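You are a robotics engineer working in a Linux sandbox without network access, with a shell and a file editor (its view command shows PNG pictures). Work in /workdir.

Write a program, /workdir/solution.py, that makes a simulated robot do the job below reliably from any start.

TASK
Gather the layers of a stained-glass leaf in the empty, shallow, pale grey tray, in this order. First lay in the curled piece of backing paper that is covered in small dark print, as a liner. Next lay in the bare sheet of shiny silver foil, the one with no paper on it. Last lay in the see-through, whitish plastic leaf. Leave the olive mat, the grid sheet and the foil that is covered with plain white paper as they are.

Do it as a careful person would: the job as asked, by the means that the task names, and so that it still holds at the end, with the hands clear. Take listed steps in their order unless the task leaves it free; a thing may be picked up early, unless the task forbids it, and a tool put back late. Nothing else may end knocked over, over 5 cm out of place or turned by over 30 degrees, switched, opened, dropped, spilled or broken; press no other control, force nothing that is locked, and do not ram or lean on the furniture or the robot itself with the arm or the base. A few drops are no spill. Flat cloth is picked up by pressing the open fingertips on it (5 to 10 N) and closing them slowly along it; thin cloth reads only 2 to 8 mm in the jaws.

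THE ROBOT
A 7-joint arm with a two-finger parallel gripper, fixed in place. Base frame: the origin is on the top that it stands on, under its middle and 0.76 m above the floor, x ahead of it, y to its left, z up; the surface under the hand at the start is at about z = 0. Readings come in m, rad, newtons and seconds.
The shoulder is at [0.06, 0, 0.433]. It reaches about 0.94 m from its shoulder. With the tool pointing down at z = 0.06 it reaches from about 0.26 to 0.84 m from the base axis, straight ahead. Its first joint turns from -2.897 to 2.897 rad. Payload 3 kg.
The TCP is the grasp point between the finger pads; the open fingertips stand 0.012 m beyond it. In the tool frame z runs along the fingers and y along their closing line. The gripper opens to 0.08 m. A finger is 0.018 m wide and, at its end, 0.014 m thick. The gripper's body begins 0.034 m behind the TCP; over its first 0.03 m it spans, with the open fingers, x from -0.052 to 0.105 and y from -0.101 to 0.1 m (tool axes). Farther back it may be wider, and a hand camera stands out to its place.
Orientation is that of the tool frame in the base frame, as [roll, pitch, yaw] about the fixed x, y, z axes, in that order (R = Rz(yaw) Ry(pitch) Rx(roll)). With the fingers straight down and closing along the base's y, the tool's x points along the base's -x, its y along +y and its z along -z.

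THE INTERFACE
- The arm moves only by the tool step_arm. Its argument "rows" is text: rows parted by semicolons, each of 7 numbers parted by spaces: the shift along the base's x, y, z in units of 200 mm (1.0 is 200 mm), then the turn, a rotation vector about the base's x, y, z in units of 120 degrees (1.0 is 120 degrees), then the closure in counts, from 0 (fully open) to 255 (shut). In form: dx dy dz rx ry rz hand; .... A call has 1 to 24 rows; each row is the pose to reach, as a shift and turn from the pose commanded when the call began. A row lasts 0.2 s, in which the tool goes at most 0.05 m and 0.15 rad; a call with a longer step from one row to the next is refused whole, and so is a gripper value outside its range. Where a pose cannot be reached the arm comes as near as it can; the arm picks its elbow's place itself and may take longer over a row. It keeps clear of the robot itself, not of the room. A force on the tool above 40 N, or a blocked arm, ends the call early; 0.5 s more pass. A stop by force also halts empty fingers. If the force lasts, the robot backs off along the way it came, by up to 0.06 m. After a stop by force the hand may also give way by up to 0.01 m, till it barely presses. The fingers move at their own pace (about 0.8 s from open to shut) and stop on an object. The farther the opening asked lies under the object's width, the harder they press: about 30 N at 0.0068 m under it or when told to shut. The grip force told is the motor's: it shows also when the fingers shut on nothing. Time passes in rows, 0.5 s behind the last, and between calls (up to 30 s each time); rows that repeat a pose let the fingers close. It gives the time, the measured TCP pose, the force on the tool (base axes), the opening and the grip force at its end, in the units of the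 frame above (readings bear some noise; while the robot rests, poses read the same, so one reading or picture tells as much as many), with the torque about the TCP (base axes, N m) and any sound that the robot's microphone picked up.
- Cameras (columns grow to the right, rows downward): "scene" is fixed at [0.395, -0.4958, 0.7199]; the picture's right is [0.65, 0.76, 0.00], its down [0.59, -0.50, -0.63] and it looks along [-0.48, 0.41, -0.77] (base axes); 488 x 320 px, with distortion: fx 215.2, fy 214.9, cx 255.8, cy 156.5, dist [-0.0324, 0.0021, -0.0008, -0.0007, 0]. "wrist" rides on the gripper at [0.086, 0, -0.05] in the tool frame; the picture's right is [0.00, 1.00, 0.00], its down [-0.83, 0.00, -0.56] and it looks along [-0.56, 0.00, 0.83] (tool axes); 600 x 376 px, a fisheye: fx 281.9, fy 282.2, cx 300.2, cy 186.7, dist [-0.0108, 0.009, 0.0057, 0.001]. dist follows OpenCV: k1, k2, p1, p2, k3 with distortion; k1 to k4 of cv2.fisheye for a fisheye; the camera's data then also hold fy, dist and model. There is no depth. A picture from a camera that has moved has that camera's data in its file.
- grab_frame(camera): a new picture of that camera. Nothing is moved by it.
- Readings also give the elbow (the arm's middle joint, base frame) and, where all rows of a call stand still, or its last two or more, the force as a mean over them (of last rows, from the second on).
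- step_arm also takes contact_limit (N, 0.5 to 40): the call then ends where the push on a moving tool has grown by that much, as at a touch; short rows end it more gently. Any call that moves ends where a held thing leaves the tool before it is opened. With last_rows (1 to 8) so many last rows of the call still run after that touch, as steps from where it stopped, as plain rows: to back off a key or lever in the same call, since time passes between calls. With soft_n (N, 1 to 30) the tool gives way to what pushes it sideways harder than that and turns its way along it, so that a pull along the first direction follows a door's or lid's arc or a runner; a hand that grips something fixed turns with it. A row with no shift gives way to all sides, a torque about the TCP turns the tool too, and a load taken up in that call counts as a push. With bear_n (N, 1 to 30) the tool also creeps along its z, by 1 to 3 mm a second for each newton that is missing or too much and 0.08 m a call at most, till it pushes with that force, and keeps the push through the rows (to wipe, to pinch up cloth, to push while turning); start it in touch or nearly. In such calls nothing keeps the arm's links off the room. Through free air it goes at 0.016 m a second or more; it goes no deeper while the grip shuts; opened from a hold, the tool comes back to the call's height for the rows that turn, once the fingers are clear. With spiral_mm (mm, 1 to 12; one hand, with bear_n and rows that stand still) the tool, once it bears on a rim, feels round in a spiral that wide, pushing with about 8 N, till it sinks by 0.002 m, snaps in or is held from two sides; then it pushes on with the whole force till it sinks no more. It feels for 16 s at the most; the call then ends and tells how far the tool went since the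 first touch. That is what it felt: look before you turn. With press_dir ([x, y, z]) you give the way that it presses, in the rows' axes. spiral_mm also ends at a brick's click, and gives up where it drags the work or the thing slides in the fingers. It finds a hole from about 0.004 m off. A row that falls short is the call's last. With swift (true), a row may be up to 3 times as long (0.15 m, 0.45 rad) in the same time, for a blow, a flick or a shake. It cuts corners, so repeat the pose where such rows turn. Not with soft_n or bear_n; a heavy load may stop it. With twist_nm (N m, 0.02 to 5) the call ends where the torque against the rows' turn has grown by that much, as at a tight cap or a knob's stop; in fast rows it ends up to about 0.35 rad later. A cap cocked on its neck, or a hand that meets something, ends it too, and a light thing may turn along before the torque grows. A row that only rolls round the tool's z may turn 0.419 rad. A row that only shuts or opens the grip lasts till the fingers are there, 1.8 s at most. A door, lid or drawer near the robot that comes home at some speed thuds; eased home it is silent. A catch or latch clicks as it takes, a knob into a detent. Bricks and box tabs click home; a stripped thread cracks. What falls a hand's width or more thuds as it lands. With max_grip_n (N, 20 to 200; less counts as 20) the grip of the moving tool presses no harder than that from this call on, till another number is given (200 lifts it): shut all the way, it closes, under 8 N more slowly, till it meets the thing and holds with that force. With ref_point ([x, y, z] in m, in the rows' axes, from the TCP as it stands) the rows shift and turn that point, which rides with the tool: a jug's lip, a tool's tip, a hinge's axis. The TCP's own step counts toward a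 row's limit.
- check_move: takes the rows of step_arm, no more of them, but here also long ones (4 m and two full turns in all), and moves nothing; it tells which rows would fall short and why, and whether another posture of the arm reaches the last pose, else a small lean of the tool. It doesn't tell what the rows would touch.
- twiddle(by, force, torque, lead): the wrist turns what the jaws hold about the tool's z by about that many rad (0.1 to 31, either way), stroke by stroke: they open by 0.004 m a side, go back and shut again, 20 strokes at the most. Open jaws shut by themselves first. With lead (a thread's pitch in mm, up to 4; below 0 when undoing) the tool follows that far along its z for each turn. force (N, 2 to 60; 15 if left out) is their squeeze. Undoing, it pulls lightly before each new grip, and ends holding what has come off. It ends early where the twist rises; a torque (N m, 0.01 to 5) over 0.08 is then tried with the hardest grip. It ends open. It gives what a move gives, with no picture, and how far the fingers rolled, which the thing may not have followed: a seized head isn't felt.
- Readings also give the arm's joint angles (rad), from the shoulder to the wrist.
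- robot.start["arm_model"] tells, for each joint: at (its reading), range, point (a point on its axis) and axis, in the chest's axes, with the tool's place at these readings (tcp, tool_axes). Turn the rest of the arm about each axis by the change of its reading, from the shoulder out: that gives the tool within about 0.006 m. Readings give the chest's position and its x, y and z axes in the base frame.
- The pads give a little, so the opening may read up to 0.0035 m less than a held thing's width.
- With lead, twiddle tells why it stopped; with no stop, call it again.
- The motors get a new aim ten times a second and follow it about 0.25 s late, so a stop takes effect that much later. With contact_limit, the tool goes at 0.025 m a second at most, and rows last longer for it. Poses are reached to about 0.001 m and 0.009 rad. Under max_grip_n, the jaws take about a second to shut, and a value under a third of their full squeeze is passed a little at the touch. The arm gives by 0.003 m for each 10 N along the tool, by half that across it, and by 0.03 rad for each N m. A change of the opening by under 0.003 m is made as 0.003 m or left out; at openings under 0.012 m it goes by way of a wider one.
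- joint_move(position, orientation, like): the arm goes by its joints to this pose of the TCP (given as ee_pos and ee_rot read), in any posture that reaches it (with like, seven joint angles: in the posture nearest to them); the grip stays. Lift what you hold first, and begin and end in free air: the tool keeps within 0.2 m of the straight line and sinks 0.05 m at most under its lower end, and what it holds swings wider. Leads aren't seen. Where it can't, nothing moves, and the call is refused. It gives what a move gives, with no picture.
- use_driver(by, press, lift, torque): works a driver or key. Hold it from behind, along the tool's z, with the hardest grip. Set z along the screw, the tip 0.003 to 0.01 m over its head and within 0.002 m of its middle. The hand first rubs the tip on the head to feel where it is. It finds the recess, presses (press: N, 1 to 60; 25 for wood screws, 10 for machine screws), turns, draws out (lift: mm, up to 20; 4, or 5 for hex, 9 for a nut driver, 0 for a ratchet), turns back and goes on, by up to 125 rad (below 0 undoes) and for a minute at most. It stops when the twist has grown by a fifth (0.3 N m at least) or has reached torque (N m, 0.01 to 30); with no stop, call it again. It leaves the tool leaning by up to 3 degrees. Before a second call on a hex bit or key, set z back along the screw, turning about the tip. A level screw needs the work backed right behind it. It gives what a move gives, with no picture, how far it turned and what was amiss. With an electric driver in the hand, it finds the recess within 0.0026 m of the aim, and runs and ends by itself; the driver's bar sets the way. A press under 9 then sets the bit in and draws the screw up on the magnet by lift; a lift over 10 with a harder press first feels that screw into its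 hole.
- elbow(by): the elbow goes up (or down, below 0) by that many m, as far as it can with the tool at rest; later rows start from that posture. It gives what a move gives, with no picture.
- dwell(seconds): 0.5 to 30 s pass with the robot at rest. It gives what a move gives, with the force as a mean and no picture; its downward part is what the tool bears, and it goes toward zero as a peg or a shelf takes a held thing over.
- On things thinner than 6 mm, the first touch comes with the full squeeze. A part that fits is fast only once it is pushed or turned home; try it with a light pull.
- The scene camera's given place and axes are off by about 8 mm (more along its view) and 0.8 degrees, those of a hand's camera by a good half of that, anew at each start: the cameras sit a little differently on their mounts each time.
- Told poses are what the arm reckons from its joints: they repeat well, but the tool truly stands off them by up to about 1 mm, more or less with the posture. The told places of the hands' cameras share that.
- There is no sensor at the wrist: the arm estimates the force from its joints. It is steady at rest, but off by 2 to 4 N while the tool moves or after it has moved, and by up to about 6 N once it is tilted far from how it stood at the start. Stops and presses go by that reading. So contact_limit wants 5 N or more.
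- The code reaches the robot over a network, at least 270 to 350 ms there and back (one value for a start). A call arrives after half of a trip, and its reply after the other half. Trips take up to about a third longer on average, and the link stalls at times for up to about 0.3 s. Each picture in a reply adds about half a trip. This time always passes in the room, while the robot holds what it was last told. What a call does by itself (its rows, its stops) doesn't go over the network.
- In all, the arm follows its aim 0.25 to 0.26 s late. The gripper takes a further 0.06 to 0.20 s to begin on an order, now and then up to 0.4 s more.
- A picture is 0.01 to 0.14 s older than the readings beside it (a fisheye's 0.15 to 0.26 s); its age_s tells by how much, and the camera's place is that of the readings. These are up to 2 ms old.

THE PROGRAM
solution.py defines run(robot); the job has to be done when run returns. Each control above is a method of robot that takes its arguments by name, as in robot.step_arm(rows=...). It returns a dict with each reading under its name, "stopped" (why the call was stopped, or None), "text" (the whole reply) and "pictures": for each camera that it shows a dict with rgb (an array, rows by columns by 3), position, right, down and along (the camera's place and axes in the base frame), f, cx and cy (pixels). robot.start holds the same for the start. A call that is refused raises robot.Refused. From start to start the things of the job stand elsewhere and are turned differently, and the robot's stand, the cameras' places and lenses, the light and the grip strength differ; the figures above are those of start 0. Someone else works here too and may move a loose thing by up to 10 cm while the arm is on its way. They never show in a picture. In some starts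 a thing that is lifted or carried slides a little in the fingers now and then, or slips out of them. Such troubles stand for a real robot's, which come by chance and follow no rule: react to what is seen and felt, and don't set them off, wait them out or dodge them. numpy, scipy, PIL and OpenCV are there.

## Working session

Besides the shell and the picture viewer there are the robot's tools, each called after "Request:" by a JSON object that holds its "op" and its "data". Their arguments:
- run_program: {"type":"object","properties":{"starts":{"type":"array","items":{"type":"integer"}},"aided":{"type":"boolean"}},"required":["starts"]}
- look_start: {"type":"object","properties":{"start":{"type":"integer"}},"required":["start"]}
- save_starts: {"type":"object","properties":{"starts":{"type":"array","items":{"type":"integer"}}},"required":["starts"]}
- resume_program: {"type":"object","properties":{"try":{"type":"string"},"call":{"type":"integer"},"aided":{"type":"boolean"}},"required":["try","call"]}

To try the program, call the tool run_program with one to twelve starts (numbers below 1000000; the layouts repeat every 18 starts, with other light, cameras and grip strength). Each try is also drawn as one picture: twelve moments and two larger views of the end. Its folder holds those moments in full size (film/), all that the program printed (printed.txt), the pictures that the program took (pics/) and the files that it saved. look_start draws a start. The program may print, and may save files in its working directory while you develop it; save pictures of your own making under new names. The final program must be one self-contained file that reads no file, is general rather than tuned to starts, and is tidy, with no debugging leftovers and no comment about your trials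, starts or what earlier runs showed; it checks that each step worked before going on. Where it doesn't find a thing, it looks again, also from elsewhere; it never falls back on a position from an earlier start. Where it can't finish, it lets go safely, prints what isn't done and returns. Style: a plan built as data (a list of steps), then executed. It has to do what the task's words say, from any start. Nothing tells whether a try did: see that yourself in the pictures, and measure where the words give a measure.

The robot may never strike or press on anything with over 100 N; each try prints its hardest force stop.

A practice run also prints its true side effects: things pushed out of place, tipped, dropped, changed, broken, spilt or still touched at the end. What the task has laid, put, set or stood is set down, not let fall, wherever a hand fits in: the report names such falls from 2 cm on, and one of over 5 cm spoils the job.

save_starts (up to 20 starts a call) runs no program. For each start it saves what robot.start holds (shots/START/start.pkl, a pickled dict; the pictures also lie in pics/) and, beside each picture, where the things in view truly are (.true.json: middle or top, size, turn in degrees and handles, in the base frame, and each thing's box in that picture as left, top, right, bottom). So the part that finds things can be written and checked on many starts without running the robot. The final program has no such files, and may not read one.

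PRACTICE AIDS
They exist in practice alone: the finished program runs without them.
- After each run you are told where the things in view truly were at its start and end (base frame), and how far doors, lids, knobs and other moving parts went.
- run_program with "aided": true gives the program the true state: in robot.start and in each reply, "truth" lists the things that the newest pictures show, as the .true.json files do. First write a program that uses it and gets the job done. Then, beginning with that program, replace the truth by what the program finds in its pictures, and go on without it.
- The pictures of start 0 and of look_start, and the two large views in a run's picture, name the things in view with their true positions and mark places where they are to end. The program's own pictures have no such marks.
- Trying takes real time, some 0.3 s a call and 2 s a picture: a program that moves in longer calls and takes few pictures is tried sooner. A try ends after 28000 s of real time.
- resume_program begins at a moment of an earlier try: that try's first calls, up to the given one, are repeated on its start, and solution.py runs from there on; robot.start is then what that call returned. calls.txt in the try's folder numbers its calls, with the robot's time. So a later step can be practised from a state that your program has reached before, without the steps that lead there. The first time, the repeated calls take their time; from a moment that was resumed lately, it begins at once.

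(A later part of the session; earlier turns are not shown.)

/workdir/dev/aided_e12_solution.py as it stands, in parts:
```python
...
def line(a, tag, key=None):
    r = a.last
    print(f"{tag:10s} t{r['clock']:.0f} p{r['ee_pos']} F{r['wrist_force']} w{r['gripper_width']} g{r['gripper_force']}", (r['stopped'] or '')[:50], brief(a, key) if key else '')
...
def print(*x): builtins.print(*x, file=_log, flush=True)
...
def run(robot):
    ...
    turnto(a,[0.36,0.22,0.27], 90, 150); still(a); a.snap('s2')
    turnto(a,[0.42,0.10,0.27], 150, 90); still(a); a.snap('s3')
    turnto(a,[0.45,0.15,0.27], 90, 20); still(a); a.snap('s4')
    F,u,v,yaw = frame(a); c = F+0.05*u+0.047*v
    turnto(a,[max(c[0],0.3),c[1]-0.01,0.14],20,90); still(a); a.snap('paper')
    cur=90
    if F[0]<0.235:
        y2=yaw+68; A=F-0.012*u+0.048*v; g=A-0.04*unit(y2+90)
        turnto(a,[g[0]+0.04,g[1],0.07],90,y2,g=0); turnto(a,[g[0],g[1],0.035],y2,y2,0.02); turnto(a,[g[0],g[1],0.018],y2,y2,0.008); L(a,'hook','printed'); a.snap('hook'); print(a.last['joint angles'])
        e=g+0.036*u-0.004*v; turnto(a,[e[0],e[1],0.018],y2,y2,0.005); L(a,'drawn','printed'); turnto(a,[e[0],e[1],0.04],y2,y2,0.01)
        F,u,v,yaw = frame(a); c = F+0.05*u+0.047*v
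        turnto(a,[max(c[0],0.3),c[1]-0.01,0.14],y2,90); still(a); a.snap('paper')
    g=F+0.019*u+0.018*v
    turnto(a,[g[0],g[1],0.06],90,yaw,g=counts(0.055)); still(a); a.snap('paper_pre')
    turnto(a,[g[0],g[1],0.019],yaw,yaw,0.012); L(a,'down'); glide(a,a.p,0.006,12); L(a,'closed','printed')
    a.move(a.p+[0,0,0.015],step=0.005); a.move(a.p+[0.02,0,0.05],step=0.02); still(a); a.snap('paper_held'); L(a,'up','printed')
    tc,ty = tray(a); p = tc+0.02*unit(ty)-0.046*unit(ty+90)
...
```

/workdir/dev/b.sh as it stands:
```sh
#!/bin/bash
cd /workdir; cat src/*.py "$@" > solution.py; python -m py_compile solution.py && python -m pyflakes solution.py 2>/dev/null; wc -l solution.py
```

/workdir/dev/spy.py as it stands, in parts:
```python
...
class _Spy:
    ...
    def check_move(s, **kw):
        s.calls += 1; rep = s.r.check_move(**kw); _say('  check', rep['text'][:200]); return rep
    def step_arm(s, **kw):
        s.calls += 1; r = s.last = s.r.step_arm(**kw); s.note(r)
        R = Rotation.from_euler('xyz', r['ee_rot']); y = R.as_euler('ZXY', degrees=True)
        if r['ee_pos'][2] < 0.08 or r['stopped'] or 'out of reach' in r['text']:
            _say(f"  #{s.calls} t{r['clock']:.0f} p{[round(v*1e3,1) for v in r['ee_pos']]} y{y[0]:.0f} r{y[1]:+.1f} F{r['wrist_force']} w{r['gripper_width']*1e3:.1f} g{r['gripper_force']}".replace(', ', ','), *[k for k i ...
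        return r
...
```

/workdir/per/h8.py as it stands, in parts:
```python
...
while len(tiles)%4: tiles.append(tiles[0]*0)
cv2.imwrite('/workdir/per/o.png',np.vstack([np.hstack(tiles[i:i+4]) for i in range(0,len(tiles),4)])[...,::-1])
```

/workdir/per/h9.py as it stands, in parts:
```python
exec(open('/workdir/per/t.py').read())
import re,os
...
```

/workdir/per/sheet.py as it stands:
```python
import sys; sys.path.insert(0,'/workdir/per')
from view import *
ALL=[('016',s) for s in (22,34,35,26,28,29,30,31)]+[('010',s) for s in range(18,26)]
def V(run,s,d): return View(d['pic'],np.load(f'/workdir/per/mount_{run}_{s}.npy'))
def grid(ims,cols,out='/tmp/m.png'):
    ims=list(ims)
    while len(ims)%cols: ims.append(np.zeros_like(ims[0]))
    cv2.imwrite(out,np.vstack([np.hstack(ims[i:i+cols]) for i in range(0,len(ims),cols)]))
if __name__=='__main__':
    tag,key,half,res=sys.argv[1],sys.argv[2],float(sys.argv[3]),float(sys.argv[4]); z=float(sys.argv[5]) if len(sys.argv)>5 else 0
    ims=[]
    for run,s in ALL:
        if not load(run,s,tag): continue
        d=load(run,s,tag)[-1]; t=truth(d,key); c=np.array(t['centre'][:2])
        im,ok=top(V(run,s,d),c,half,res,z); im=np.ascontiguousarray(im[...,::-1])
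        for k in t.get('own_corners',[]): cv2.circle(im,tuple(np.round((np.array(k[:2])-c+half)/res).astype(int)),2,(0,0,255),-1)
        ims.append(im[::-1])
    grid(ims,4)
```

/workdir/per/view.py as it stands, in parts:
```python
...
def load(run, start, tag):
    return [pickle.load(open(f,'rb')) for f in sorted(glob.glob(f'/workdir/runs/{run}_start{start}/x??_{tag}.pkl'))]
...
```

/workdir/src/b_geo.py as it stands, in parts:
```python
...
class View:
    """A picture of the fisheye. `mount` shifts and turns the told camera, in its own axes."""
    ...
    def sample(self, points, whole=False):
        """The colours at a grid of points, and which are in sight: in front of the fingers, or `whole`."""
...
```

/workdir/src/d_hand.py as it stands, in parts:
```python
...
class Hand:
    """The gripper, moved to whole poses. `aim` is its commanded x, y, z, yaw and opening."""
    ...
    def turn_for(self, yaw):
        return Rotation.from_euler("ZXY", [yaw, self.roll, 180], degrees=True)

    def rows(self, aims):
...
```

Request:
{"op": "run_program", "data": {"starts": [121,122,123,125,137,150]}}

```text
start 121: the program ran to its end; ended at 234 s after 125 calls; force stops 0; side effects: none; picture: runs/024_start121/film.png
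truly, at the start (base frame, m): printed backing paper middle [0.298, 0.115, 0.004], its own corners [[0.289, 0.068, 0.01], [0.357, 0.069, 0.001], [0.356, 0.163, 0.0], [0.287, 0.162, 0.01]], 77% lying open; marker tray middle [0.215, 0.506, 0.011], turned 80.0 degrees; flat foil piece middle [0.58, 0.05, 0.0], its own corners [[0.514, -0.005, 0.0], [0.653, 0.005, 0.0], [0.646, 0.105, 0.0], [0.507, 0.095, 0.0]], 100% lying open; uncolored acetate leaf middle [0.135, 0.352, 0.0], its own corners [[0.101, 0.343, 0.0], [0.145, 0.317, 0.0], [0.164, 0.36, 0.0], [0.127, 0.386, 0.0]], 100% lying open; bone folder middle [0.263, 0.34, 0.003], turned 8.0 degrees; fine tip cap middle [0.397, 0.3, 0.008], turned 28.0 degrees; fine tip cap middle [0.419, 0.335, 0.007], turned 176.0 degrees; lid middle [0.39, 0.54, 0.066], turned 0.0 degrees; marker middle [0.384, 0.224, 0.008], turned 5.0 degrees; marker middle [0.413, 0.258, 0.008], turned 176.0 degrees; fine tip cap middle [0.437, 0.336, 0.007], turned 9.0 degrees; marker middle [0.449, 0.26, 0.007], turned 9.0 degrees; brush tip cap middle [0.41, 0.213, 0.008], turned 176.0 degrees; bead jar middle [0.39, 0.54, 0.034], turned 0.0 degrees; brush tip cap middle [0.377, 0.179, 0.008], turned -23.0 degrees; fine tip cap middle [0.47, 0.288, 0.007], turned -176.0 degrees
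truly, at the end (base frame, m): printed backing paper middle [0.194, 0.498, 0.007], its own corners [[0.235, 0.46, 0.005], [0.25, 0.549, 0.004], [0.158, 0.565, 0.004], [0.15, 0.496, 0.004]], 77% lying open; marker tray middle [0.215, 0.506, 0.011], turned 80.0 degrees; flat foil piece middle [0.211, 0.532, 0.009], its own corners [[0.14, 0.498, 0.024], [0.265, 0.47, 0.014], [0.287, 0.566, 0.007], [0.156, 0.595, 0.017]], 100% lying open; uncolored acetate leaf middle [0.225, 0.529, 0.01], its own corners [[0.192, 0.535, 0.007], [0.22, 0.494, 0.012], [0.253, 0.525, 0.005], [0.232, 0.563, 0.011]], 100% lying open; lid middle [0.39, 0.54, 0.066], turned 0.0 degrees; pen pot middle [0.05, 0.535, 0.049], turned 0.0 degrees; bead jar middle [0.39, 0.54, 0.034], turned 0.0 degrees; bone folder middle [0.263, 0.34, 0.003], turned 8.0 degrees; alcohol spray bottle trigger middle [0.469, 0.54, 0.18], turned to -0.0 degrees (shut 0.0, open 20.0); glue bottle middle [-0.05, 0.55, 0.088], turned 0.0 degrees; fine tip cap middle [0.419, 0.335, 0.007], turned 176.0 degrees; alcohol spray bottle middle [0.5, 0.54, 0.112], turned 0.0 degrees; fine tip cap middle [0.397, 0.3, 0.008], turned 83.0 degrees; fine tip cap middle [0.437, 0.336, 0.007], turned 9.0 degrees; marker middle [0.413, 0.258, 0.008], turned 176.0 degrees; marker middle [0.384, 0.224, 0.008], turned 91.0 degrees
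truly, parts that move: alcohol spray bottle trigger turns from 0 (shut) to 20 (open) degrees: -0 at the start, -0 to -0 on the way, -0 at the end
The paper, the foil and the leaf lie in the tray.

start 122: the program ran to its end; ended at 250 s after 149 calls; force stops 1, the hardest at 40 N; side effects: none; picture: runs/024_start122/film.png
truly, at the start (base frame, m): printed backing paper middle [0.298, 0.115, 0.004], its own corners [[0.289, 0.068, 0.01], [0.357, 0.069, 0.001], [0.356, 0.163, 0.0], [0.287, 0.162, 0.01]], 77% lying open; marker tray middle [0.237, 0.502, 0.011], turned -101.0 degrees; flat foil piece middle [0.58, 0.05, 0.0], its own corners [[0.514, -0.005, 0.0], [0.653, 0.005, 0.0], [0.646, 0.105, 0.0], [0.507, 0.095, 0.0]], 100% lying open; uncolored acetate leaf middle [0.135, 0.352, 0.0], its own corners [[0.101, 0.343, 0.0], [0.145, 0.317, 0.0], [0.164, 0.36, 0.0], [0.127, 0.386, 0.0]], 100% lying open; glue bottle middle [-0.05, 0.55, 0.088], turned 0.0 degrees; pencil middle [-0.07, 0.35, 0.004], turned 80.0 degrees; pen pot middle [0.05, 0.535, 0.049], turned 0.0 degrees; glue stick middle [-0.12, 0.56, 0.049], turned 0.0 degrees; eraser middle [-0.12, 0.235, 0.006], turned 15.0 degrees; embossing folder cover middle [-0.3, 0.372, 0.049], turned to -0.0 degrees (shut 0.0, open 99.0); press bed middle [-0.3, 0.375, 0.04], slid to 0.0 (shut 0.0, open 0.23); tape dispenser middle [-0.27, 0.545, 0.036], turned 0.0 degrees; bone folder middle [0.263, 0.34, 0.003], turned 8.0 degrees; press roller middle [-0.415, 0.375, 0.071], turned to 0.0 degrees (shut 0.0, open 360.0); white backing paper middle [0.191, 0.145, 0.003], its own corners [[0.13, 0.084, 0.001], [0.221, 0.13, 0.018], [0.257, 0.205, 0.007], [0.11, 0.172, 0.001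]], 95% lying open; grid paper sheet middle [0.198, 0.15, 0.0], its own corners [[-0.018, 0.01, 0.0], [0.414, 0.01, 0.0], [0.414, 0.29, 0.0], [-0.018, 0.29, 0.0]], 100% lying open
truly, at the end (base frame, m): printed backing paper middle [0.223, 0.495, 0.007], its own corners [[0.263, 0.457, 0.005], [0.279, 0.546, 0.004], [0.186, 0.562, 0.004], [0.178, 0.493, 0.004]], 77% lying open; marker tray middle [0.237, 0.502, 0.011], turned -101.0 degrees; flat foil piece middle [0.232, 0.531, 0.009], its own corners [[0.165, 0.495, 0.029], [0.289, 0.47, 0.01], [0.309, 0.567, 0.009], [0.175, 0.592, 0.019]], 100% lying open; uncolored acetate leaf middle [0.241, 0.53, 0.008], its own corners [[0.207, 0.529, 0.006], [0.244, 0.495, 0.011], [0.27, 0.532, 0.005], [0.24, 0.565, 0.007]], 100% lying open; lid middle [0.39, 0.54, 0.066], turned 0.0 degrees; bead jar middle [0.39, 0.54, 0.034], turned 0.0 degrees; bone folder middle [0.263, 0.34, 0.003], turned 8.0 degrees; pen pot middle [0.05, 0.535, 0.049], turned 0.0 degrees; alcohol spray bottle trigger middle [0.469, 0.54, 0.18], turned to -0.0 degrees (shut 0.0, open 20.0); alcohol spray bottle middle [0.5, 0.54, 0.112], turned 0.0 degrees; fine tip cap middle [0.419, 0.335, 0.007], turned 176.0 degrees; fine tip cap middle [0.397, 0.3, 0.008], turned -163.0 degrees; fine tip cap middle [0.437, 0.336, 0.007], turned 9.0 degrees; glue bottle middle [-0.05, 0.55, 0.088], turned 0.0 degrees; marker middle [0.413, 0.258, 0.008], turned 176.0 degrees; marker middle [0.384, 0.224, 0.008], turned -136.0 degrees
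truly, parts that move: embossing folder cover turns from 0 (shut) to 99 (open) degrees: -0 at the start, -0 to -0 on the way, -0 at the end; press bed slides from 0 (shut) to 230 (open) mm: 0 at the start, 0 to 0 on the way, 0 at the end; press roller turns from 0 (shut) to 360 (open) degrees: 0 at the start, 0 to 0 on the way, 0 at the end; alcohol spray bottle trigger turns from 0 (shut) to 20 (open) degrees: -0 at the start, -0 to -0 on the way, -0 at the end
Could not pick up the leaf: it did not come along
The paper, the foil and the leaf lie in the tray.

start 123: the program ran to its end; ended at 267 s after 152 calls; force stops 0; side effects: none; picture: runs/024_start123/film.png
truly, at the start (base frame, m): printed backing paper middle [0.298, 0.165, 0.004], its own corners [[0.289, 0.118, 0.01], [0.357, 0.119, 0.001], [0.356, 0.213, 0.0], [0.287, 0.212, 0.01]], 77% lying open; marker tray middle [0.214, 0.562, 0.011], turned -85.0 degrees; flat foil piece middle [0.58, 0.1, 0.0], its own corners [[0.514, 0.045, 0.0], [0.653, 0.055, 0.0], [0.646, 0.155, 0.0], [0.507, 0.145, 0.0]], 100% lying open; uncolored acetate leaf middle [0.135, 0.402, 0.0], its own corners [[0.101, 0.393, 0.0], [0.145, 0.367, 0.0], [0.164, 0.41, 0.0], [0.127, 0.436, 0.0]], 100% lying open; glue bottle middle [-0.05, 0.6, 0.088], turned 0.0 degrees; glue stick middle [-0.12, 0.61, 0.049], turned 0.0 degrees; pen pot middle [0.05, 0.585, 0.049], turned 0.0 degrees; pencil middle [-0.07, 0.4, 0.004], turned 80.0 degrees; tape dispenser middle [-0.27, 0.595, 0.036], turned 0.0 degrees; embossing folder cover middle [-0.3, 0.422, 0.049], turned to -0.0 degrees (shut 0.0, open 99.0); press bed middle [-0.3, 0.425, 0.04], slid to 0.0 (shut 0.0, open 0.23); eraser middle [-0.12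, 0.285, 0.006], turned 15.0 degrees; embossing press middle [-0.415, 0.425, 0.059], turned 0.0 degrees; press crank middle [-0.415, 0.299, 0.103], turned to 0.0 degrees (shut 0.0, open 360.0); bone folder middle [0.263, 0.39, 0.003], turned 8.0 degrees
truly, at the end (base frame, m): printed backing paper middle [0.209, 0.55, 0.007], its own corners [[0.251, 0.514, 0.005], [0.264, 0.603, 0.004], [0.171, 0.616, 0.004], [0.165, 0.547, 0.004]], 77% lying open; marker tray middle [0.214, 0.562, 0.011], turned -85.0 degrees; flat foil piece middle [0.225, 0.594, 0.013], its own corners [[0.181, 0.54, 0.005], [0.289, 0.559, 0.032], [0.275, 0.651, 0.021], [0.166, 0.624, 0.037]], 91% lying open; uncolored acetate leaf middle [0.225, 0.596, 0.008], its own corners [[0.193, 0.584, 0.007], [0.239, 0.563, 0.009], [0.253, 0.607, 0.007], [0.214, 0.628, 0.007]], 100% lying open; lid middle [0.39, 0.59, 0.066], turned 0.0 degrees; pen pot middle [0.05, 0.585, 0.049], turned 0.0 degrees; bead jar middle [0.39, 0.59, 0.034], turned 0.0 degrees; bone folder middle [0.263, 0.39, 0.003], turned 8.0 degrees; alcohol spray bottle trigger middle [0.469, 0.59, 0.18], turned to -0.0 degrees (shut 0.0, open 20.0); glue bottle middle [-0.05, 0.6, 0.088], turned 0.0 degrees; fine tip cap middle [0.419, 0.385, 0.007], turned 176.0 degrees; alcohol spray bottle middle [0.5, 0.59, 0.112], turned 0.0 degrees; fine tip cap middle [0.397, 0.35, 0.008], turned 43.0 degrees; fine tip cap middle [0.437, 0.386, 0.007], turned 9.0 degrees; marker middle [0.413, 0.308, 0.008], turned 176.0 degrees; marker middle [0.384, 0.274, 0.008], turned 26.0 degrees
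truly, parts that move: embossing folder cover turns from 0 (shut) to 99 (open) degrees: -0 at the start, -0 to -0 on the way, -0 at the end; press bed slides from 0 (shut) to 230 (open) mm: 0 at the start, 0 to 0 on the way, 0 at the end; press crank turns from 0 (shut) to 360 (open) degrees: 0 at the start, 0 to 0 on the way, 0 at the end; alcohol spray bottle trigger turns from 0 (shut) to 20 (open) degrees: -0 at the start, -0 to -0 on the way, -0 at the end
The paper, the foil and the leaf lie in the tray.

start 125: the program ran to its end; ended at 209 s after 132 calls; force stops 0; side effects: none; picture: runs/024_start125/film.png
truly, at the start (base frame, m): printed backing paper middle [0.298, 0.115, 0.004], its own corners [[0.289, 0.068, 0.01], [0.357, 0.069, 0.001], [0.356, 0.163, 0.0], [0.287, 0.162, 0.01]], 77% lying open; marker tray middle [0.243, 0.524, 0.011], turned -89.0 degrees; flat foil piece middle [0.58, 0.05, 0.0], its own corners [[0.514, -0.005, 0.0], [0.653, 0.005, 0.0], [0.646, 0.105, 0.0], [0.507, 0.095, 0.0]], 100% lying open; uncolored acetate leaf middle [0.135, 0.352, 0.0], its own corners [[0.101, 0.343, 0.0], [0.145, 0.317, 0.0], [0.164, 0.36, 0.0], [0.127, 0.386, 0.0]], 100% lying open; glue stick middle [-0.12, 0.56, 0.049], turned 0.0 degrees; glue bottle middle [-0.05, 0.55, 0.088], turned 0.0 degrees; embossing folder cover middle [-0.3, 0.372, 0.049], turned to -0.0 degrees (shut 0.0, open 99.0); press bed middle [-0.3, 0.375, 0.04], slid to 0.0 (shut 0.0, open 0.23); tape dispenser middle [-0.27, 0.545, 0.036], turned 0.0 degrees; pencil middle [-0.07, 0.35, 0.004], turned 80.0 degrees; pen pot middle [0.05, 0.535, 0.049], turned 0.0 degrees; eraser middle [-0.12, 0.235, 0.006], turned 15.0 degrees; embossing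 press middle [-0.415, 0.375, 0.059], turned 0.0 degrees; press crank middle [-0.415, 0.249, 0.103], turned to 0.0 degrees (shut 0.0, open 360.0); cream card middle [-0.105, 0.09, 0.0], its own corners [[-0.05, 0.018, 0.0], [-0.055, 0.166, 0.0], [-0.16, 0.162, 0.0], [-0.155, 0.014, 0.0]], 100% lying open
truly, at the end (base frame, m): printed backing paper middle [0.243, 0.511, 0.007], its own corners [[0.292, 0.484, 0.005], [0.287, 0.573, 0.004], [0.193, 0.568, 0.004], [0.201, 0.5, 0.004]], 77% lying open; marker tray middle [0.243, 0.524, 0.011], turned -89.0 degrees; flat foil piece middle [0.581, 0.05, 0.006], its own corners [[0.539, -0.004, 0.009], [0.638, 0.007, 0.0], [0.626, 0.105, 0.005], [0.525, 0.092, 0.0]], 82% lying open; uncolored acetate leaf middle [0.135, 0.352, 0.0], its own corners [[0.101, 0.343, 0.0], [0.145, 0.317, 0.0], [0.164, 0.36, 0.0], [0.127, 0.386, 0.0]], 100% lying open; ink pad middle [0.73, 0.075, 0.008], turned 0.0 degrees; brush tip cap middle [0.478, 0.166, 0.007], turned -176.0 degrees; card with a powdered leaf middle [0.585, 0.225, 0.0], its own corners [[0.635, 0.149, 0.0], [0.64, 0.297, 0.0], [0.535, 0.301, 0.0], [0.53, 0.153, 0.0]], 100% lying open; marker middle [0.475, 0.211, 0.007], turned -176.0 degrees; brush tip cap middle [0.457, 0.215, 0.007], turned 9.0 degrees; brush tip cap middle [0.41, 0.213, 0.008], turned 176.0 degrees; brush tip cap middle [0.377, 0.179, 0.008], turned -120.0 degrees; felt ink dauber middle [0.83, 0.11, 0.032], turned 0.0 degrees; wood block stamp middle [0.835, 0.04, 0.014], turned 6.0 degrees; marker middle [0.449, 0.26, 0.007], turned 9.0 degrees; fine tip cap middle [0.47, 0.288, 0.007], turned -176.0 degrees; marker middle [0.384, 0.224, 0.008], turned 171.0 degrees
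truly, parts that move: embossing folder cover turns from 0 (shut) to 99 (open) degrees: -0 at the start, -0 to -0 on the way, -0 at the end; press bed slides from 0 (shut) to 230 (open) mm: 0 at the start, 0 to 0 on the way, 0 at the end; press crank turns from 0 (shut) to 360 (open) degrees: 0 at the start, 0 to 0 on the way, 0 at the end; alcohol spray bottle trigger turns from 0 (shut) to 20 (open) degrees: -0 at the start, -0 to -0 on the way, -0 at the end
Could not lay the foil in: stopped in row 2: the arm was blocked (forearm on something outside); the commanded pose is now the measured one
Could not lay the foil in: stopped in row 2: the arm was blocked (forearm on something outside); the commanded pose is now the measured one
Could not lay the foil in: stopped in row 2: the arm was blocked; the commanded pose is now the measured one
Could not lay the foil in: stopped in row 2: the arm was blocked (forearm on something outside); the commanded pose is now the measured one
Could not lay the foil in: stopped in row 2: the arm was blocked (forearm on something outside); the commanded pose is now the measured one
Could not lay the foil in: stopped in row 2: the arm was blocked (forearm on something outside); the commanded pose is now the measured one
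Not done: lay the foil in; smooth the foil out; see the foil lie in the tray; find the plastic leaf; draw the leaf clear of the tray; pick up the leaf; carry the leaf to the tray; lay the leaf in; see the leaf lie in the tray

start 137: the program ran to its end; ended at 14 s after 12 calls; force stops 0; side effects: none; picture: runs/024_start137/film.png
truly, at the start (base frame, m): printed backing paper middle [0.298, 0.165, 0.004], its own corners [[0.289, 0.118, 0.01], [0.357, 0.119, 0.001], [0.356, 0.213, 0.0], [0.287, 0.212, 0.01]], 77% lying open; marker tray middle [0.225, 0.525, 0.011], turned 102.0 degrees; flat foil piece middle [0.58, 0.1, 0.0], its own corners [[0.514, 0.045, 0.0], [0.653, 0.055, 0.0], [0.646, 0.155, 0.0], [0.507, 0.145, 0.0]], 100% lying open; uncolored acetate leaf middle [0.135, 0.402, 0.0], its own corners [[0.101, 0.393, 0.0], [0.145, 0.367, 0.0], [0.164, 0.41, 0.0], [0.127, 0.436, 0.0]], 100% lying open; pencil middle [-0.07, 0.4, 0.004], turned 80.0 degrees; embossing folder cover middle [-0.3, 0.422, 0.049], turned to -0.0 degrees (shut 0.0, open 99.0); press bed middle [-0.3, 0.425, 0.04], slid to 0.0 (shut 0.0, open 0.23); eraser middle [-0.12, 0.285, 0.006], turned 15.0 degrees; glue stick middle [-0.12, 0.61, 0.049], turned 0.0 degrees; glue bottle middle [-0.05, 0.6, 0.088], turned 0.0 degrees; press roller middle [-0.415, 0.425, 0.071], turned to 0.0 degrees (shut 0.0, open 360.0); press crank middle [-0.415, 0.299, 0.103], turned to 0.0 degrees (shut 0.0, open 360.0); tape dispenser middle [-0.27, 0.595, 0.036], turned 0.0 degrees; embossing press middle [-0.415, 0.425, 0.059], turned 0.0 degrees; pen pot middle [0.05, 0.585, 0.049], turned 0.0 degrees; cream card middle [-0.105, 0.14, 0.0], its own corners [[-0.05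, 0.068, 0.0], [-0.055, 0.216, 0.0], [-0.16, 0.212, 0.0], [-0.155, 0.064, 0.0]], 100% lying open
truly, at the end (base frame, m): printed backing paper middle [0.298, 0.165, 0.004], its own corners [[0.289, 0.118, 0.01], [0.357, 0.119, 0.001], [0.356, 0.213, 0.0], [0.287, 0.212, 0.01]], 77% lying open; marker tray middle [0.225, 0.525, 0.011], turned 102.0 degrees; flat foil piece middle [0.58, 0.1, 0.0], its own corners [[0.514, 0.045, 0.0], [0.653, 0.055, 0.0], [0.646, 0.155, 0.0], [0.507, 0.145, 0.0]], 100% lying open; uncolored acetate leaf middle [0.135, 0.402, 0.0], its own corners [[0.101, 0.393, 0.0], [0.145, 0.367, 0.0], [0.164, 0.41, 0.0], [0.127, 0.436, 0.0]], 100% lying open; pencil middle [-0.07, 0.4, 0.004], turned 80.0 degrees; eraser middle [-0.12, 0.285, 0.006], turned 15.0 degrees; glue bottle middle [-0.05, 0.6, 0.088], turned 0.0 degrees; embossing folder cover middle [-0.3, 0.422, 0.049], turned to -0.0 degrees (shut 0.0, open 99.0); press bed middle [-0.3, 0.425, 0.04], slid to 0.0 (shut 0.0, open 0.23); glue stick middle [-0.12, 0.61, 0.049], turned 0.0 degrees; pen pot middle [0.05, 0.585, 0.049], turned 0.0 degrees; tape dispenser middle [-0.27, 0.595, 0.036], turned 0.0 degrees; cream card middle [-0.105, 0.14, 0.0], its own corners [[-0.05, 0.068, 0.0], [-0.055, 0.216, 0.0], [-0.16, 0.212, 0.0], [-0.155, 0.064, 0.0]], 100% lying open; press crank middle [-0.415, 0.299, 0.103], turned to 0.0 degrees (shut 0.0, open 360.0); press roller middle [-0.415, 0.425, 0.071], turned to 0.0 degrees (shut 0.0, open 360.0); brown kraft card middle [-0.235, 0.135, 0.0], its own corners [[-0.186, 0.058, 0.0], [-0.179, 0.206, 0.0], [-0.284, 0.212, 0.0], [-0.291, 0.064, 0.0]], 100% lying open
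truly, parts that move: embossing folder cover turns from 0 (shut) to 99 (open) degrees: -0 at the start, -0 to -0 on the way, -0 at the end; press bed slides from 0 (shut) to 230 (open) mm: 0 at the start, 0 to 0 on the way, 0 at the end; press roller turns from 0 (shut) to 360 (open) degrees: 0 at the start, 0 to 0 on the way, 0 at the end; press crank turns from 0 (shut) to 360 (open) degrees: 0 at the start, 0 to 0 on the way, 0 at the end
Could not look over the table: the place is out of reach
Could not look over the table: the place is out of reach
Could not look over the table: the place is out of reach
Could not look over the table: the place is out of reach
Could not look over the table: the place is out of reach
Could not look over the table: the place is out of reach
Not done: look over the table; find the tray; find the printed paper; bring the paper within reach; pick up the paper; carry the paper to the tray; lay the paper in; see the paper lie in the tray; find the bare foil; pick up the foil; carry the foil to the tray; lay the foil in; smooth the foil out; see the foil lie in the tray; find the plastic leaf; draw the leaf clear of the tray; pick up the leaf; carry the leaf to the tray; lay the leaf in; see the leaf lie in the tray

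start 150: the program ran to its end; ended at 265 s after 149 calls; force stops 0; side effects: none; picture: runs/024_start150/film.png
truly, at the start (base frame, m): printed backing paper middle [0.298, 0.165, 0.004], its own corners [[0.289, 0.118, 0.01], [0.357, 0.119, 0.001], [0.356, 0.213, 0.0], [0.287, 0.212, 0.01]], 77% lying open; marker tray middle [0.232, 0.519, 0.011], turned 9.0 degrees; flat foil piece middle [0.58, 0.1, 0.0], its own corners [[0.514, 0.045, 0.0], [0.653, 0.055, 0.0], [0.646, 0.155, 0.0], [0.507, 0.145, 0.0]], 100% lying open; uncolored acetate leaf middle [0.135, 0.402, 0.0], its own corners [[0.101, 0.393, 0.0], [0.145, 0.367, 0.0], [0.164, 0.41, 0.0], [0.127, 0.436, 0.0]], 100% lying open; brush tip cap middle [0.478, 0.216, 0.007], turned -176.0 degrees; brush tip cap middle [0.457, 0.265, 0.007], turned 9.0 degrees; marker middle [0.475, 0.261, 0.007], turned -176.0 degrees; brush tip cap middle [0.41, 0.263, 0.008], turned 176.0 degrees; marker middle [0.449, 0.31, 0.007], turned 9.0 degrees; brush tip cap middle [0.377, 0.229, 0.008], turned -23.0 degrees; fine tip cap middle [0.47, 0.338, 0.007], turned -176.0 degrees; marker middle [0.384, 0.274, 0.008], turned 5.0 degrees; marker middle [0.413, 0.308, 0.008], turned 176.0 degrees; card with a powdered leaf middle [0.585, 0.275, 0.0], its own corners [[0.635, 0.199, 0.0], [0.64, 0.347, 0.0], [0.535, 0.351, 0.0], [0.53, 0.203, 0.0]], 100% lying open; fine tip cap middle [0.397, 0.35, 0.008], turned 28.0 degrees; fine tip cap middle [0.437, 0.386, 0.007], turned 9.0 degrees
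truly, at the end (base frame, m): printed backing paper middle [0.22, 0.503, 0.007], its own corners [[0.272, 0.484, 0.004], [0.253, 0.572, 0.004], [0.161, 0.552, 0.004], [0.18, 0.485, 0.004]], 78% lying open; marker tray middle [0.234, 0.521, 0.011], turned 9.0 degrees; flat foil piece middle [0.23, 0.542, 0.009], its own corners [[0.177, 0.485, 0.025], [0.303, 0.503, 0.012], [0.287, 0.601, 0.012], [0.156, 0.578, 0.014]], 100% lying open; uncolored acetate leaf middle [0.238, 0.545, 0.008], its own corners [[0.207, 0.529, 0.007], [0.255, 0.514, 0.008], [0.264, 0.56, 0.007], [0.222, 0.576, 0.008]], 100% lying open; lid middle [0.39, 0.59, 0.066], turned 0.0 degrees; bone folder middle [0.263, 0.39, 0.003], turned 8.0 degrees; bead jar middle [0.39, 0.59, 0.034], turned 0.0 degrees; pen pot middle [0.05, 0.585, 0.049], turned 0.0 degrees; alcohol spray bottle trigger middle [0.469, 0.59, 0.18], turned to -0.0 degrees (shut 0.0, open 20.0); fine tip cap middle [0.419, 0.385, 0.007], turned 176.0 degrees; fine tip cap middle [0.397, 0.35, 0.008], turned 178.0 degrees; fine tip cap middle [0.437, 0.386, 0.007], turned 9.0 degrees; alcohol spray bottle middle [0.5, 0.59, 0.112], turned 0.0 degrees; marker middle [0.413, 0.308, 0.008], turned 176.0 degrees; marker middle [0.384, 0.274, 0.008], turned -149.0 degrees; glue bottle middle [-0.05, 0.6, 0.088], turned 0.0 degrees
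truly, parts that move: alcohol spray bottle trigger turns from 0 (shut) to 20 (open) degrees: -0 at the start, -0 to -0 on the way, -0 at the end; heat tool switch turns from -12 (shut) to 12 (open) degrees: -12 at the start, -12 to -12 on the way, -12 at the end
The paper, the foil and the leaf lie in the tray.
```

```bash
cd /workdir; head -8 runs/024_start137/log.txt | cut -c1-200; echo; sed -n '/carry the foil/,$p' runs/024_start125/log.txt | head -24 | cut -c1-190; ls runs/024_start125/film shots | head -40 | tr '\n' ' '
```

```text
== look over the table
  #2 t3 p[-99.5,397.3,270.1] y13 r+0.0 F[-0.1,-1.4,-0.2] w80.0 g0.0 SHORT  
!! SETBACK Setback('the place is out of reach')
== look over the table
  #4 t5 p[-99.2,397.3,270.2] y13 r-0.1 F[0.1,-1.6,0.3] w80.0 g0.1 SHORT  
!! SETBACK Setback('the place is out of reach')
== look over the table
  #6 t7 p[-98.8,396.1,270.0] y13 r-0.1 F[-0.1,-1.1,0.1] w80.0 g0.1 SHORT  

== carry the foil to the tray
FOOL tray [-0.03936045 -0.06074164]
  #67 pic x15_carry_foil p[201, 487, 100] w1.6
    find_tray [242, 523] a91 r1.37 | 
  #71 pic x16_carry_foil p[204, 452, 170] w1.6
    find_tray [243, 521] a91 r1.21 | 
  #75 pic x17_carry_foil p[242, 547, 100] w1.6
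    find_tray [242, 523] a91 r1.43 | 
== lay the foil in
  #77 t135 p[241.9,548.6,99.5] y91 r+0.2 F[1.9,1.2,0.6] w1.6 g31.9 contact_limit  STOP stopped in row 2: the arm was blocked (forearm on something outside); the commanded pose is now the mea
!! SETBACK Setback('stopped in row 2: the arm was blocked (forearm on something outside); the commanded pose is now the measured one')
  #80 pic x18_lay_foil p[242, 548, 100] w1.6
    find_foil [483, -69] a89 r0.00 | 
== carry the foil to the tray
  #84 pic x19_carry_foil p[241, 548, 100] w1.6
    find_tray [242, 523] a90 r1.45 | 
== lay the foil in
  #86 t145 p[241.0,548.6,99.5] y90 r+0.2 F[1.6,1.1,1.0] w1.6 g32.0 contact_limit  STOP stopped in row 2: the arm was blocked (forearm on something outside); the commanded pose is now the mea
!! SETBACK Setback('stopped in row 2: the arm was blocked (forearm on something outside); the commanded pose is now the measured one')
  #89 pic x20_lay_foil p[241, 548, 100] w1.6
    find_foil [483, -69] a89 r0.00 | 
== carry the foil to the tray
  #93 pic x21_carry_foil p[241, 548, 100] w1.6
    find_tray [242, 522] a91 r1.39 | 
runs/024_start125/film: 00_0s.png 01_13s.png 02_37s.png 03_55s.png 04_68s.png 05_88s.png 06_103s.png 07_128s.png 08_141s.png 09_158s.png 10_189s.png 11_209s.png  shots: 0 1 10 11 12 13 14 15 16 17 2 3 4 5 6 7 8 9 
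```

View /workdir/runs/024_start125/film.png

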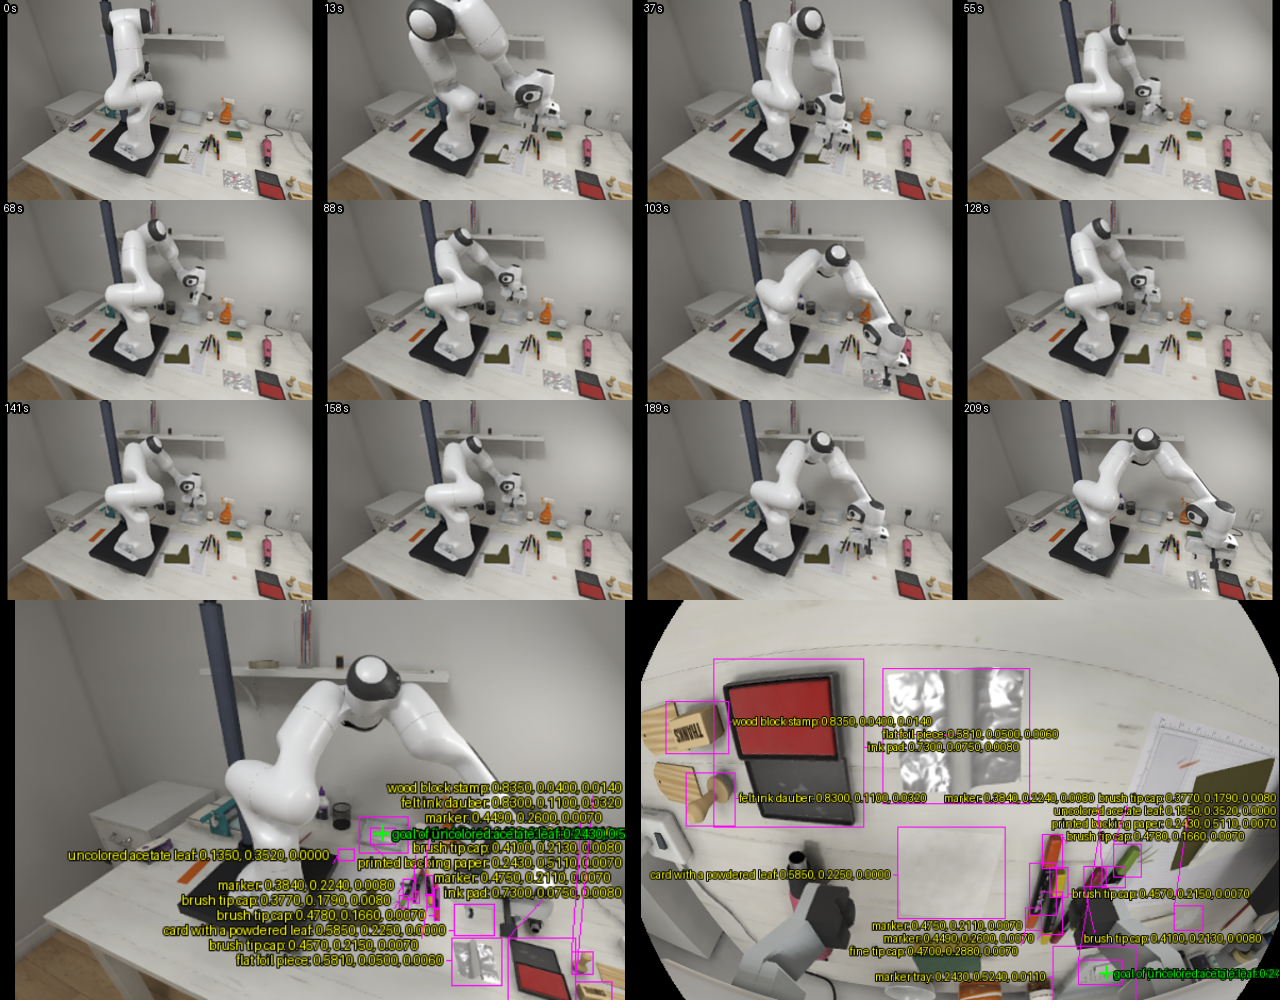

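```bash
cd /workdir; cat > per/h10.py <<'E'
exec(open('/workdir/per/t.py').read())
s=pickle.load(open('/workdir/shots/17/start.pkl','rb')); m=s['arm_model']
for k,v in m.items():
    if isinstance(v,list) and isinstance(v[0],dict):
        for j in v: print(j)
    else: print(k,v)
for i in range(18):
    s=pickle.load(open(f'/workdir/shots/{i}/start.pkl','rb')); print(i,np.round(s['ee_pos'],2),round(Rotation.from_euler('xyz',s['ee_rot']).as_euler('ZXY',degrees=True)[0]),s['joint angles'])
tiles=[]
for fn in ['/workdir/runs/024_start125/x01_look_tray.pkl','/workdir/runs/024_start125/x16_carry_foil.pkl','/workdir/runs/022_start126/x01_look_tray.pkl']:
    d=pickle.load(open(fn,'rb')); v=View(d['pic'],d['mount'])
    X,Y=np.meshgrid(np.arange(0.0,0.45,0.001),np.arange(0.8,0.4,-0.001)); im,seen=v.sample(np.dstack([X,Y,0*X]),True); im=im.copy()
    for y in (0.6,0.65,0.7): cv2.line(im,(0,round((0.8-y)*1000)),(25,round((0.8-y)*1000)),(255,0,0)); cv2.putText(im,str(y),(27,round((0.8-y)*1000)),0,0.4,(255,0,0))
    tiles.append(im)
cv2.imwrite('/workdir/per/o.png',np.hstack(tiles)[...,::-1])
E
python per/h10.py
```

```text
at [0.87982, 0.0672, -0.00698, 2.72167, 0.00157, 0.35238, 0.87179]
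range [[-2.86234, 2.86234], [-1.72788, 1.72788], [-2.86234, 2.86234], [0.10472, 3.03687], [-2.86234, 2.86234], [-0.57596, 3.12414], [-3.64774, 2.07694]]
point [[0.06, 0.0, 0.0], [0.06, 0.0, 0.0], [0.0735, 0.0164, 0.3153], [0.1264, 0.0794, 0.3098], [0.2616, 0.2403, -0.0221], [0.2616, 0.2403, -0.0221], [0.3182, 0.3076, -0.1291]]
axis [[0.0, 0.0, 1.0], [-0.7706, 0.6373, 0.0], [0.0428, 0.0518, 0.9977], [-0.7661, 0.6427, -0.0005], [0.2223, 0.2643, -0.9385], [-0.7652, 0.6438, 0.0001], [0.0002, 0.0003, -1.0]]
slides [False, False, False, False, False, False, False]
tcp [0.3183, 0.3077, -0.2291]
tool_axes [[-1.0, 0.0005, -0.0002], [0.0005, 1.0, 0.0003], [0.0002, 0.0003, -1.0]]
0 [-0.1   0.52  0.25] 0 [2.244, 0.284, -0.37, 2.239, 0.171, 0.642, 1.751]
1 [-0.1   0.5   0.27] 0 [2.255, 0.183, -0.377, 2.32, 0.112, 0.654, 1.792]
2 [0.14 0.39 0.27] 0 [1.325, -0.131, 0.054, 2.719, 0.014, 0.555, 1.367]
3 [0.16 0.53 0.22] 0 [1.377, 0.314, 0.01, 2.26, -0.005, 0.567, 1.391]
4 [0.34 0.35 0.27] 0 [0.892, -0.021, 0.014, 2.574, 0.0, 0.588, 0.906]
5 [0.03 0.55 0.24] 0 [1.998, 0.312, -0.36, 2.215, 0.183, 0.641, 1.506]
6 [0.31 0.32 0.28] 0 [0.869, -0.147, 0.038, 2.697, 0.01, 0.592, 0.899]
7 [0.39 0.29 0.22] 0 [0.731, 0.105, 0.0, 2.604, 0.0, 0.431, 0.731]
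8 [0.11 0.53 0.29] 0 [1.473, 0.166, 0.0, 2.264, 0.0, 0.712, 1.473]
9 [0.4  0.28 0.23] 0 [0.684, 0.077, -0.002, 2.611, 0.0, 0.456, 0.682]
10 [0.57 0.36 0.22] 0 [0.613, 0.513, 0.003, 1.943, -0.002, 0.684, 0.616]
11 [0.08 0.5  0.31] 0 [1.52, 0.04, 0.012, 2.372, 0.0, 0.728, 1.532]
12 [-0.19  0.5   0.24] 0 [2.339, 0.33, -0.298, 2.206, 0.164, 0.625, 1.922]
13 [0.37 0.37 0.24] 0 [0.862, 0.126, 0.003, 2.466, -0.002, 0.548, 0.867]
14 [0.34 0.36 0.3 ] 0 [0.876, -0.042, 0.035, 2.513, 0.002, 0.67, 0.911]
15 [-0.01  0.45  0.26] 0 [1.737, 0.021, -0.007, 2.545, 0.0, 0.574, 1.724]
16 [0.48 0.27 0.27] 0 [0.555, 0.124, 0.009, 2.386, -0.002, 0.632, 0.564]
17 [0.32 0.31 0.2 ] 0 [0.88, 0.068, -0.007, 2.721, 0.002, 0.353, 0.871]
```

View /workdir/per/o.png

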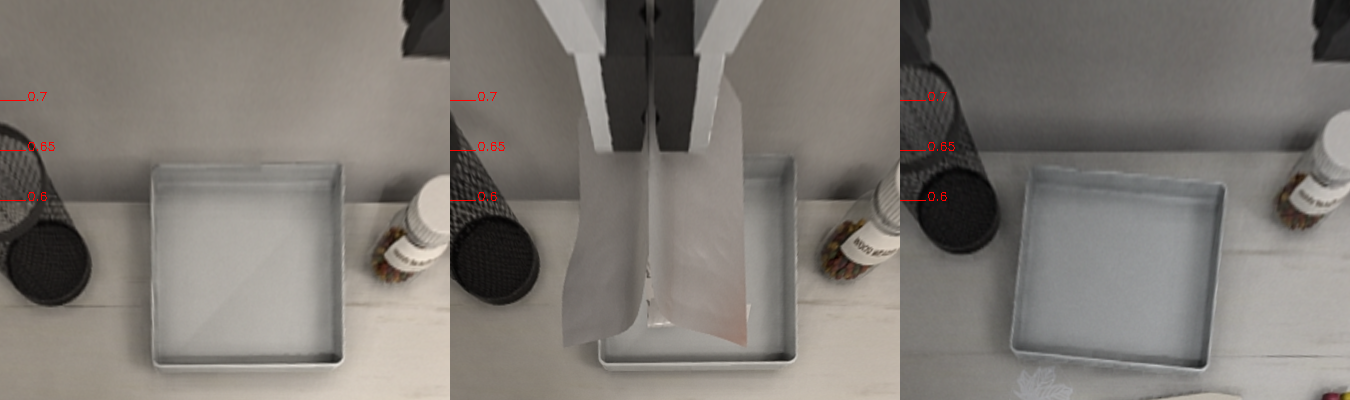

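```bash
cd /workdir; python - <<'E'
import cv2,numpy as np
a=cv2.imread('runs/024_start125/film/08_141s.png'); print(a.shape)
b=cv2.imread('shots/17/pics/000_scene.png') if __import__('os').path.exists('shots/17/pics/000_scene.png') else None
h,w=a.shape[:2]; c=cv2.resize(a[int(h*0.05):int(h*0.75),int(w*0.25):int(w*0.85)],None,fx=800/(w*0.6),fy=800/(w*0.6),interpolation=cv2.INTER_CUBIC)
cv2.imwrite('per/o.png',c)
E
grep -h 'lay the foil' -A2 runs/0{19,22,24}_start*/log.txt | grep contact_limit | grep -v STOP | grep -o 'p\[[^]]*\] y[0-9]*' | sort -t, -k2 | tail -6
```

```text
(400, 640, 3)
p[205.5,556.8,20.3] y96
p[237.5,557.9,19.8] y90
p[204.1,562.6,20.1] y91
p[208.6,584.3,21.1] y96
p[214.9,584.9,20.3] y100
p[192.1,587.6,19.8] y85
```

View /workdir/per/o.png

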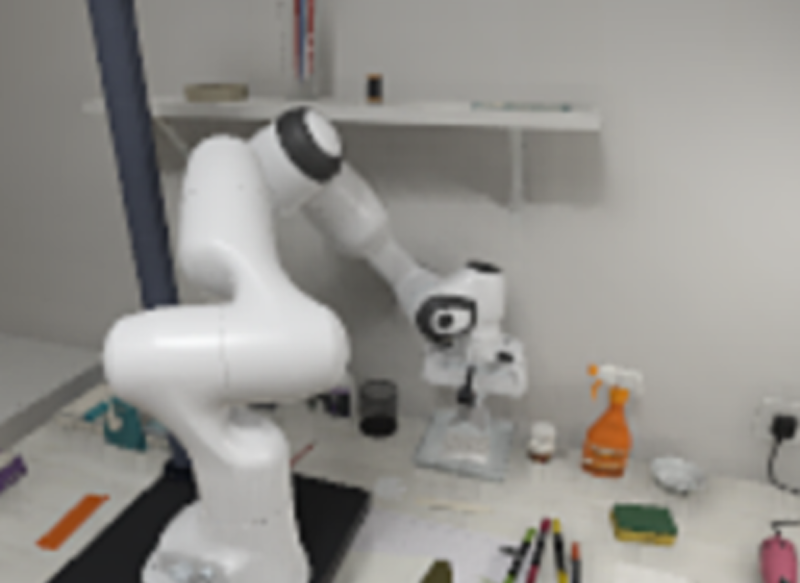

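```bash
cd /workdir; cat > dev/probe2.py <<'E'
def run(robot):
    s=robot.start; print(s['ee_pos'], s['joint angles'], s['elbow'])
    h=Hand(robot)
    aims=np.linspace(h.aim,[0.2,0.42,0.27,90,0.08],15)[1:]
    print(robot.check_move(rows=h.rows(aims))[:900] if isinstance(robot.check_move(rows=h.rows(aims)),str) else robot.check_move(rows=h.rows(aims))['text'][:900])
    r=robot.step_arm(rows=h.rows(aims)); print(r['stopped'], r['text'][:500], r['joint angles'])
    rot=h.turn_for(90).as_euler('xyz').tolist()
    r=robot.joint_move(position=[0.2,0.42,0.27],orientation=rot,like=[1.25,0.0,0.0,2.5,0.0,0.6,-0.3]); print(r['stopped'], r['text'][:400])
E
dev/b.sh dev/probe2.py; python - <<'E'
import pickle,glob
for f in sorted(glob.glob('/workdir/runs/022_start*/log.txt'))[:1]: pass
E
```

```text
946 solution.py
```

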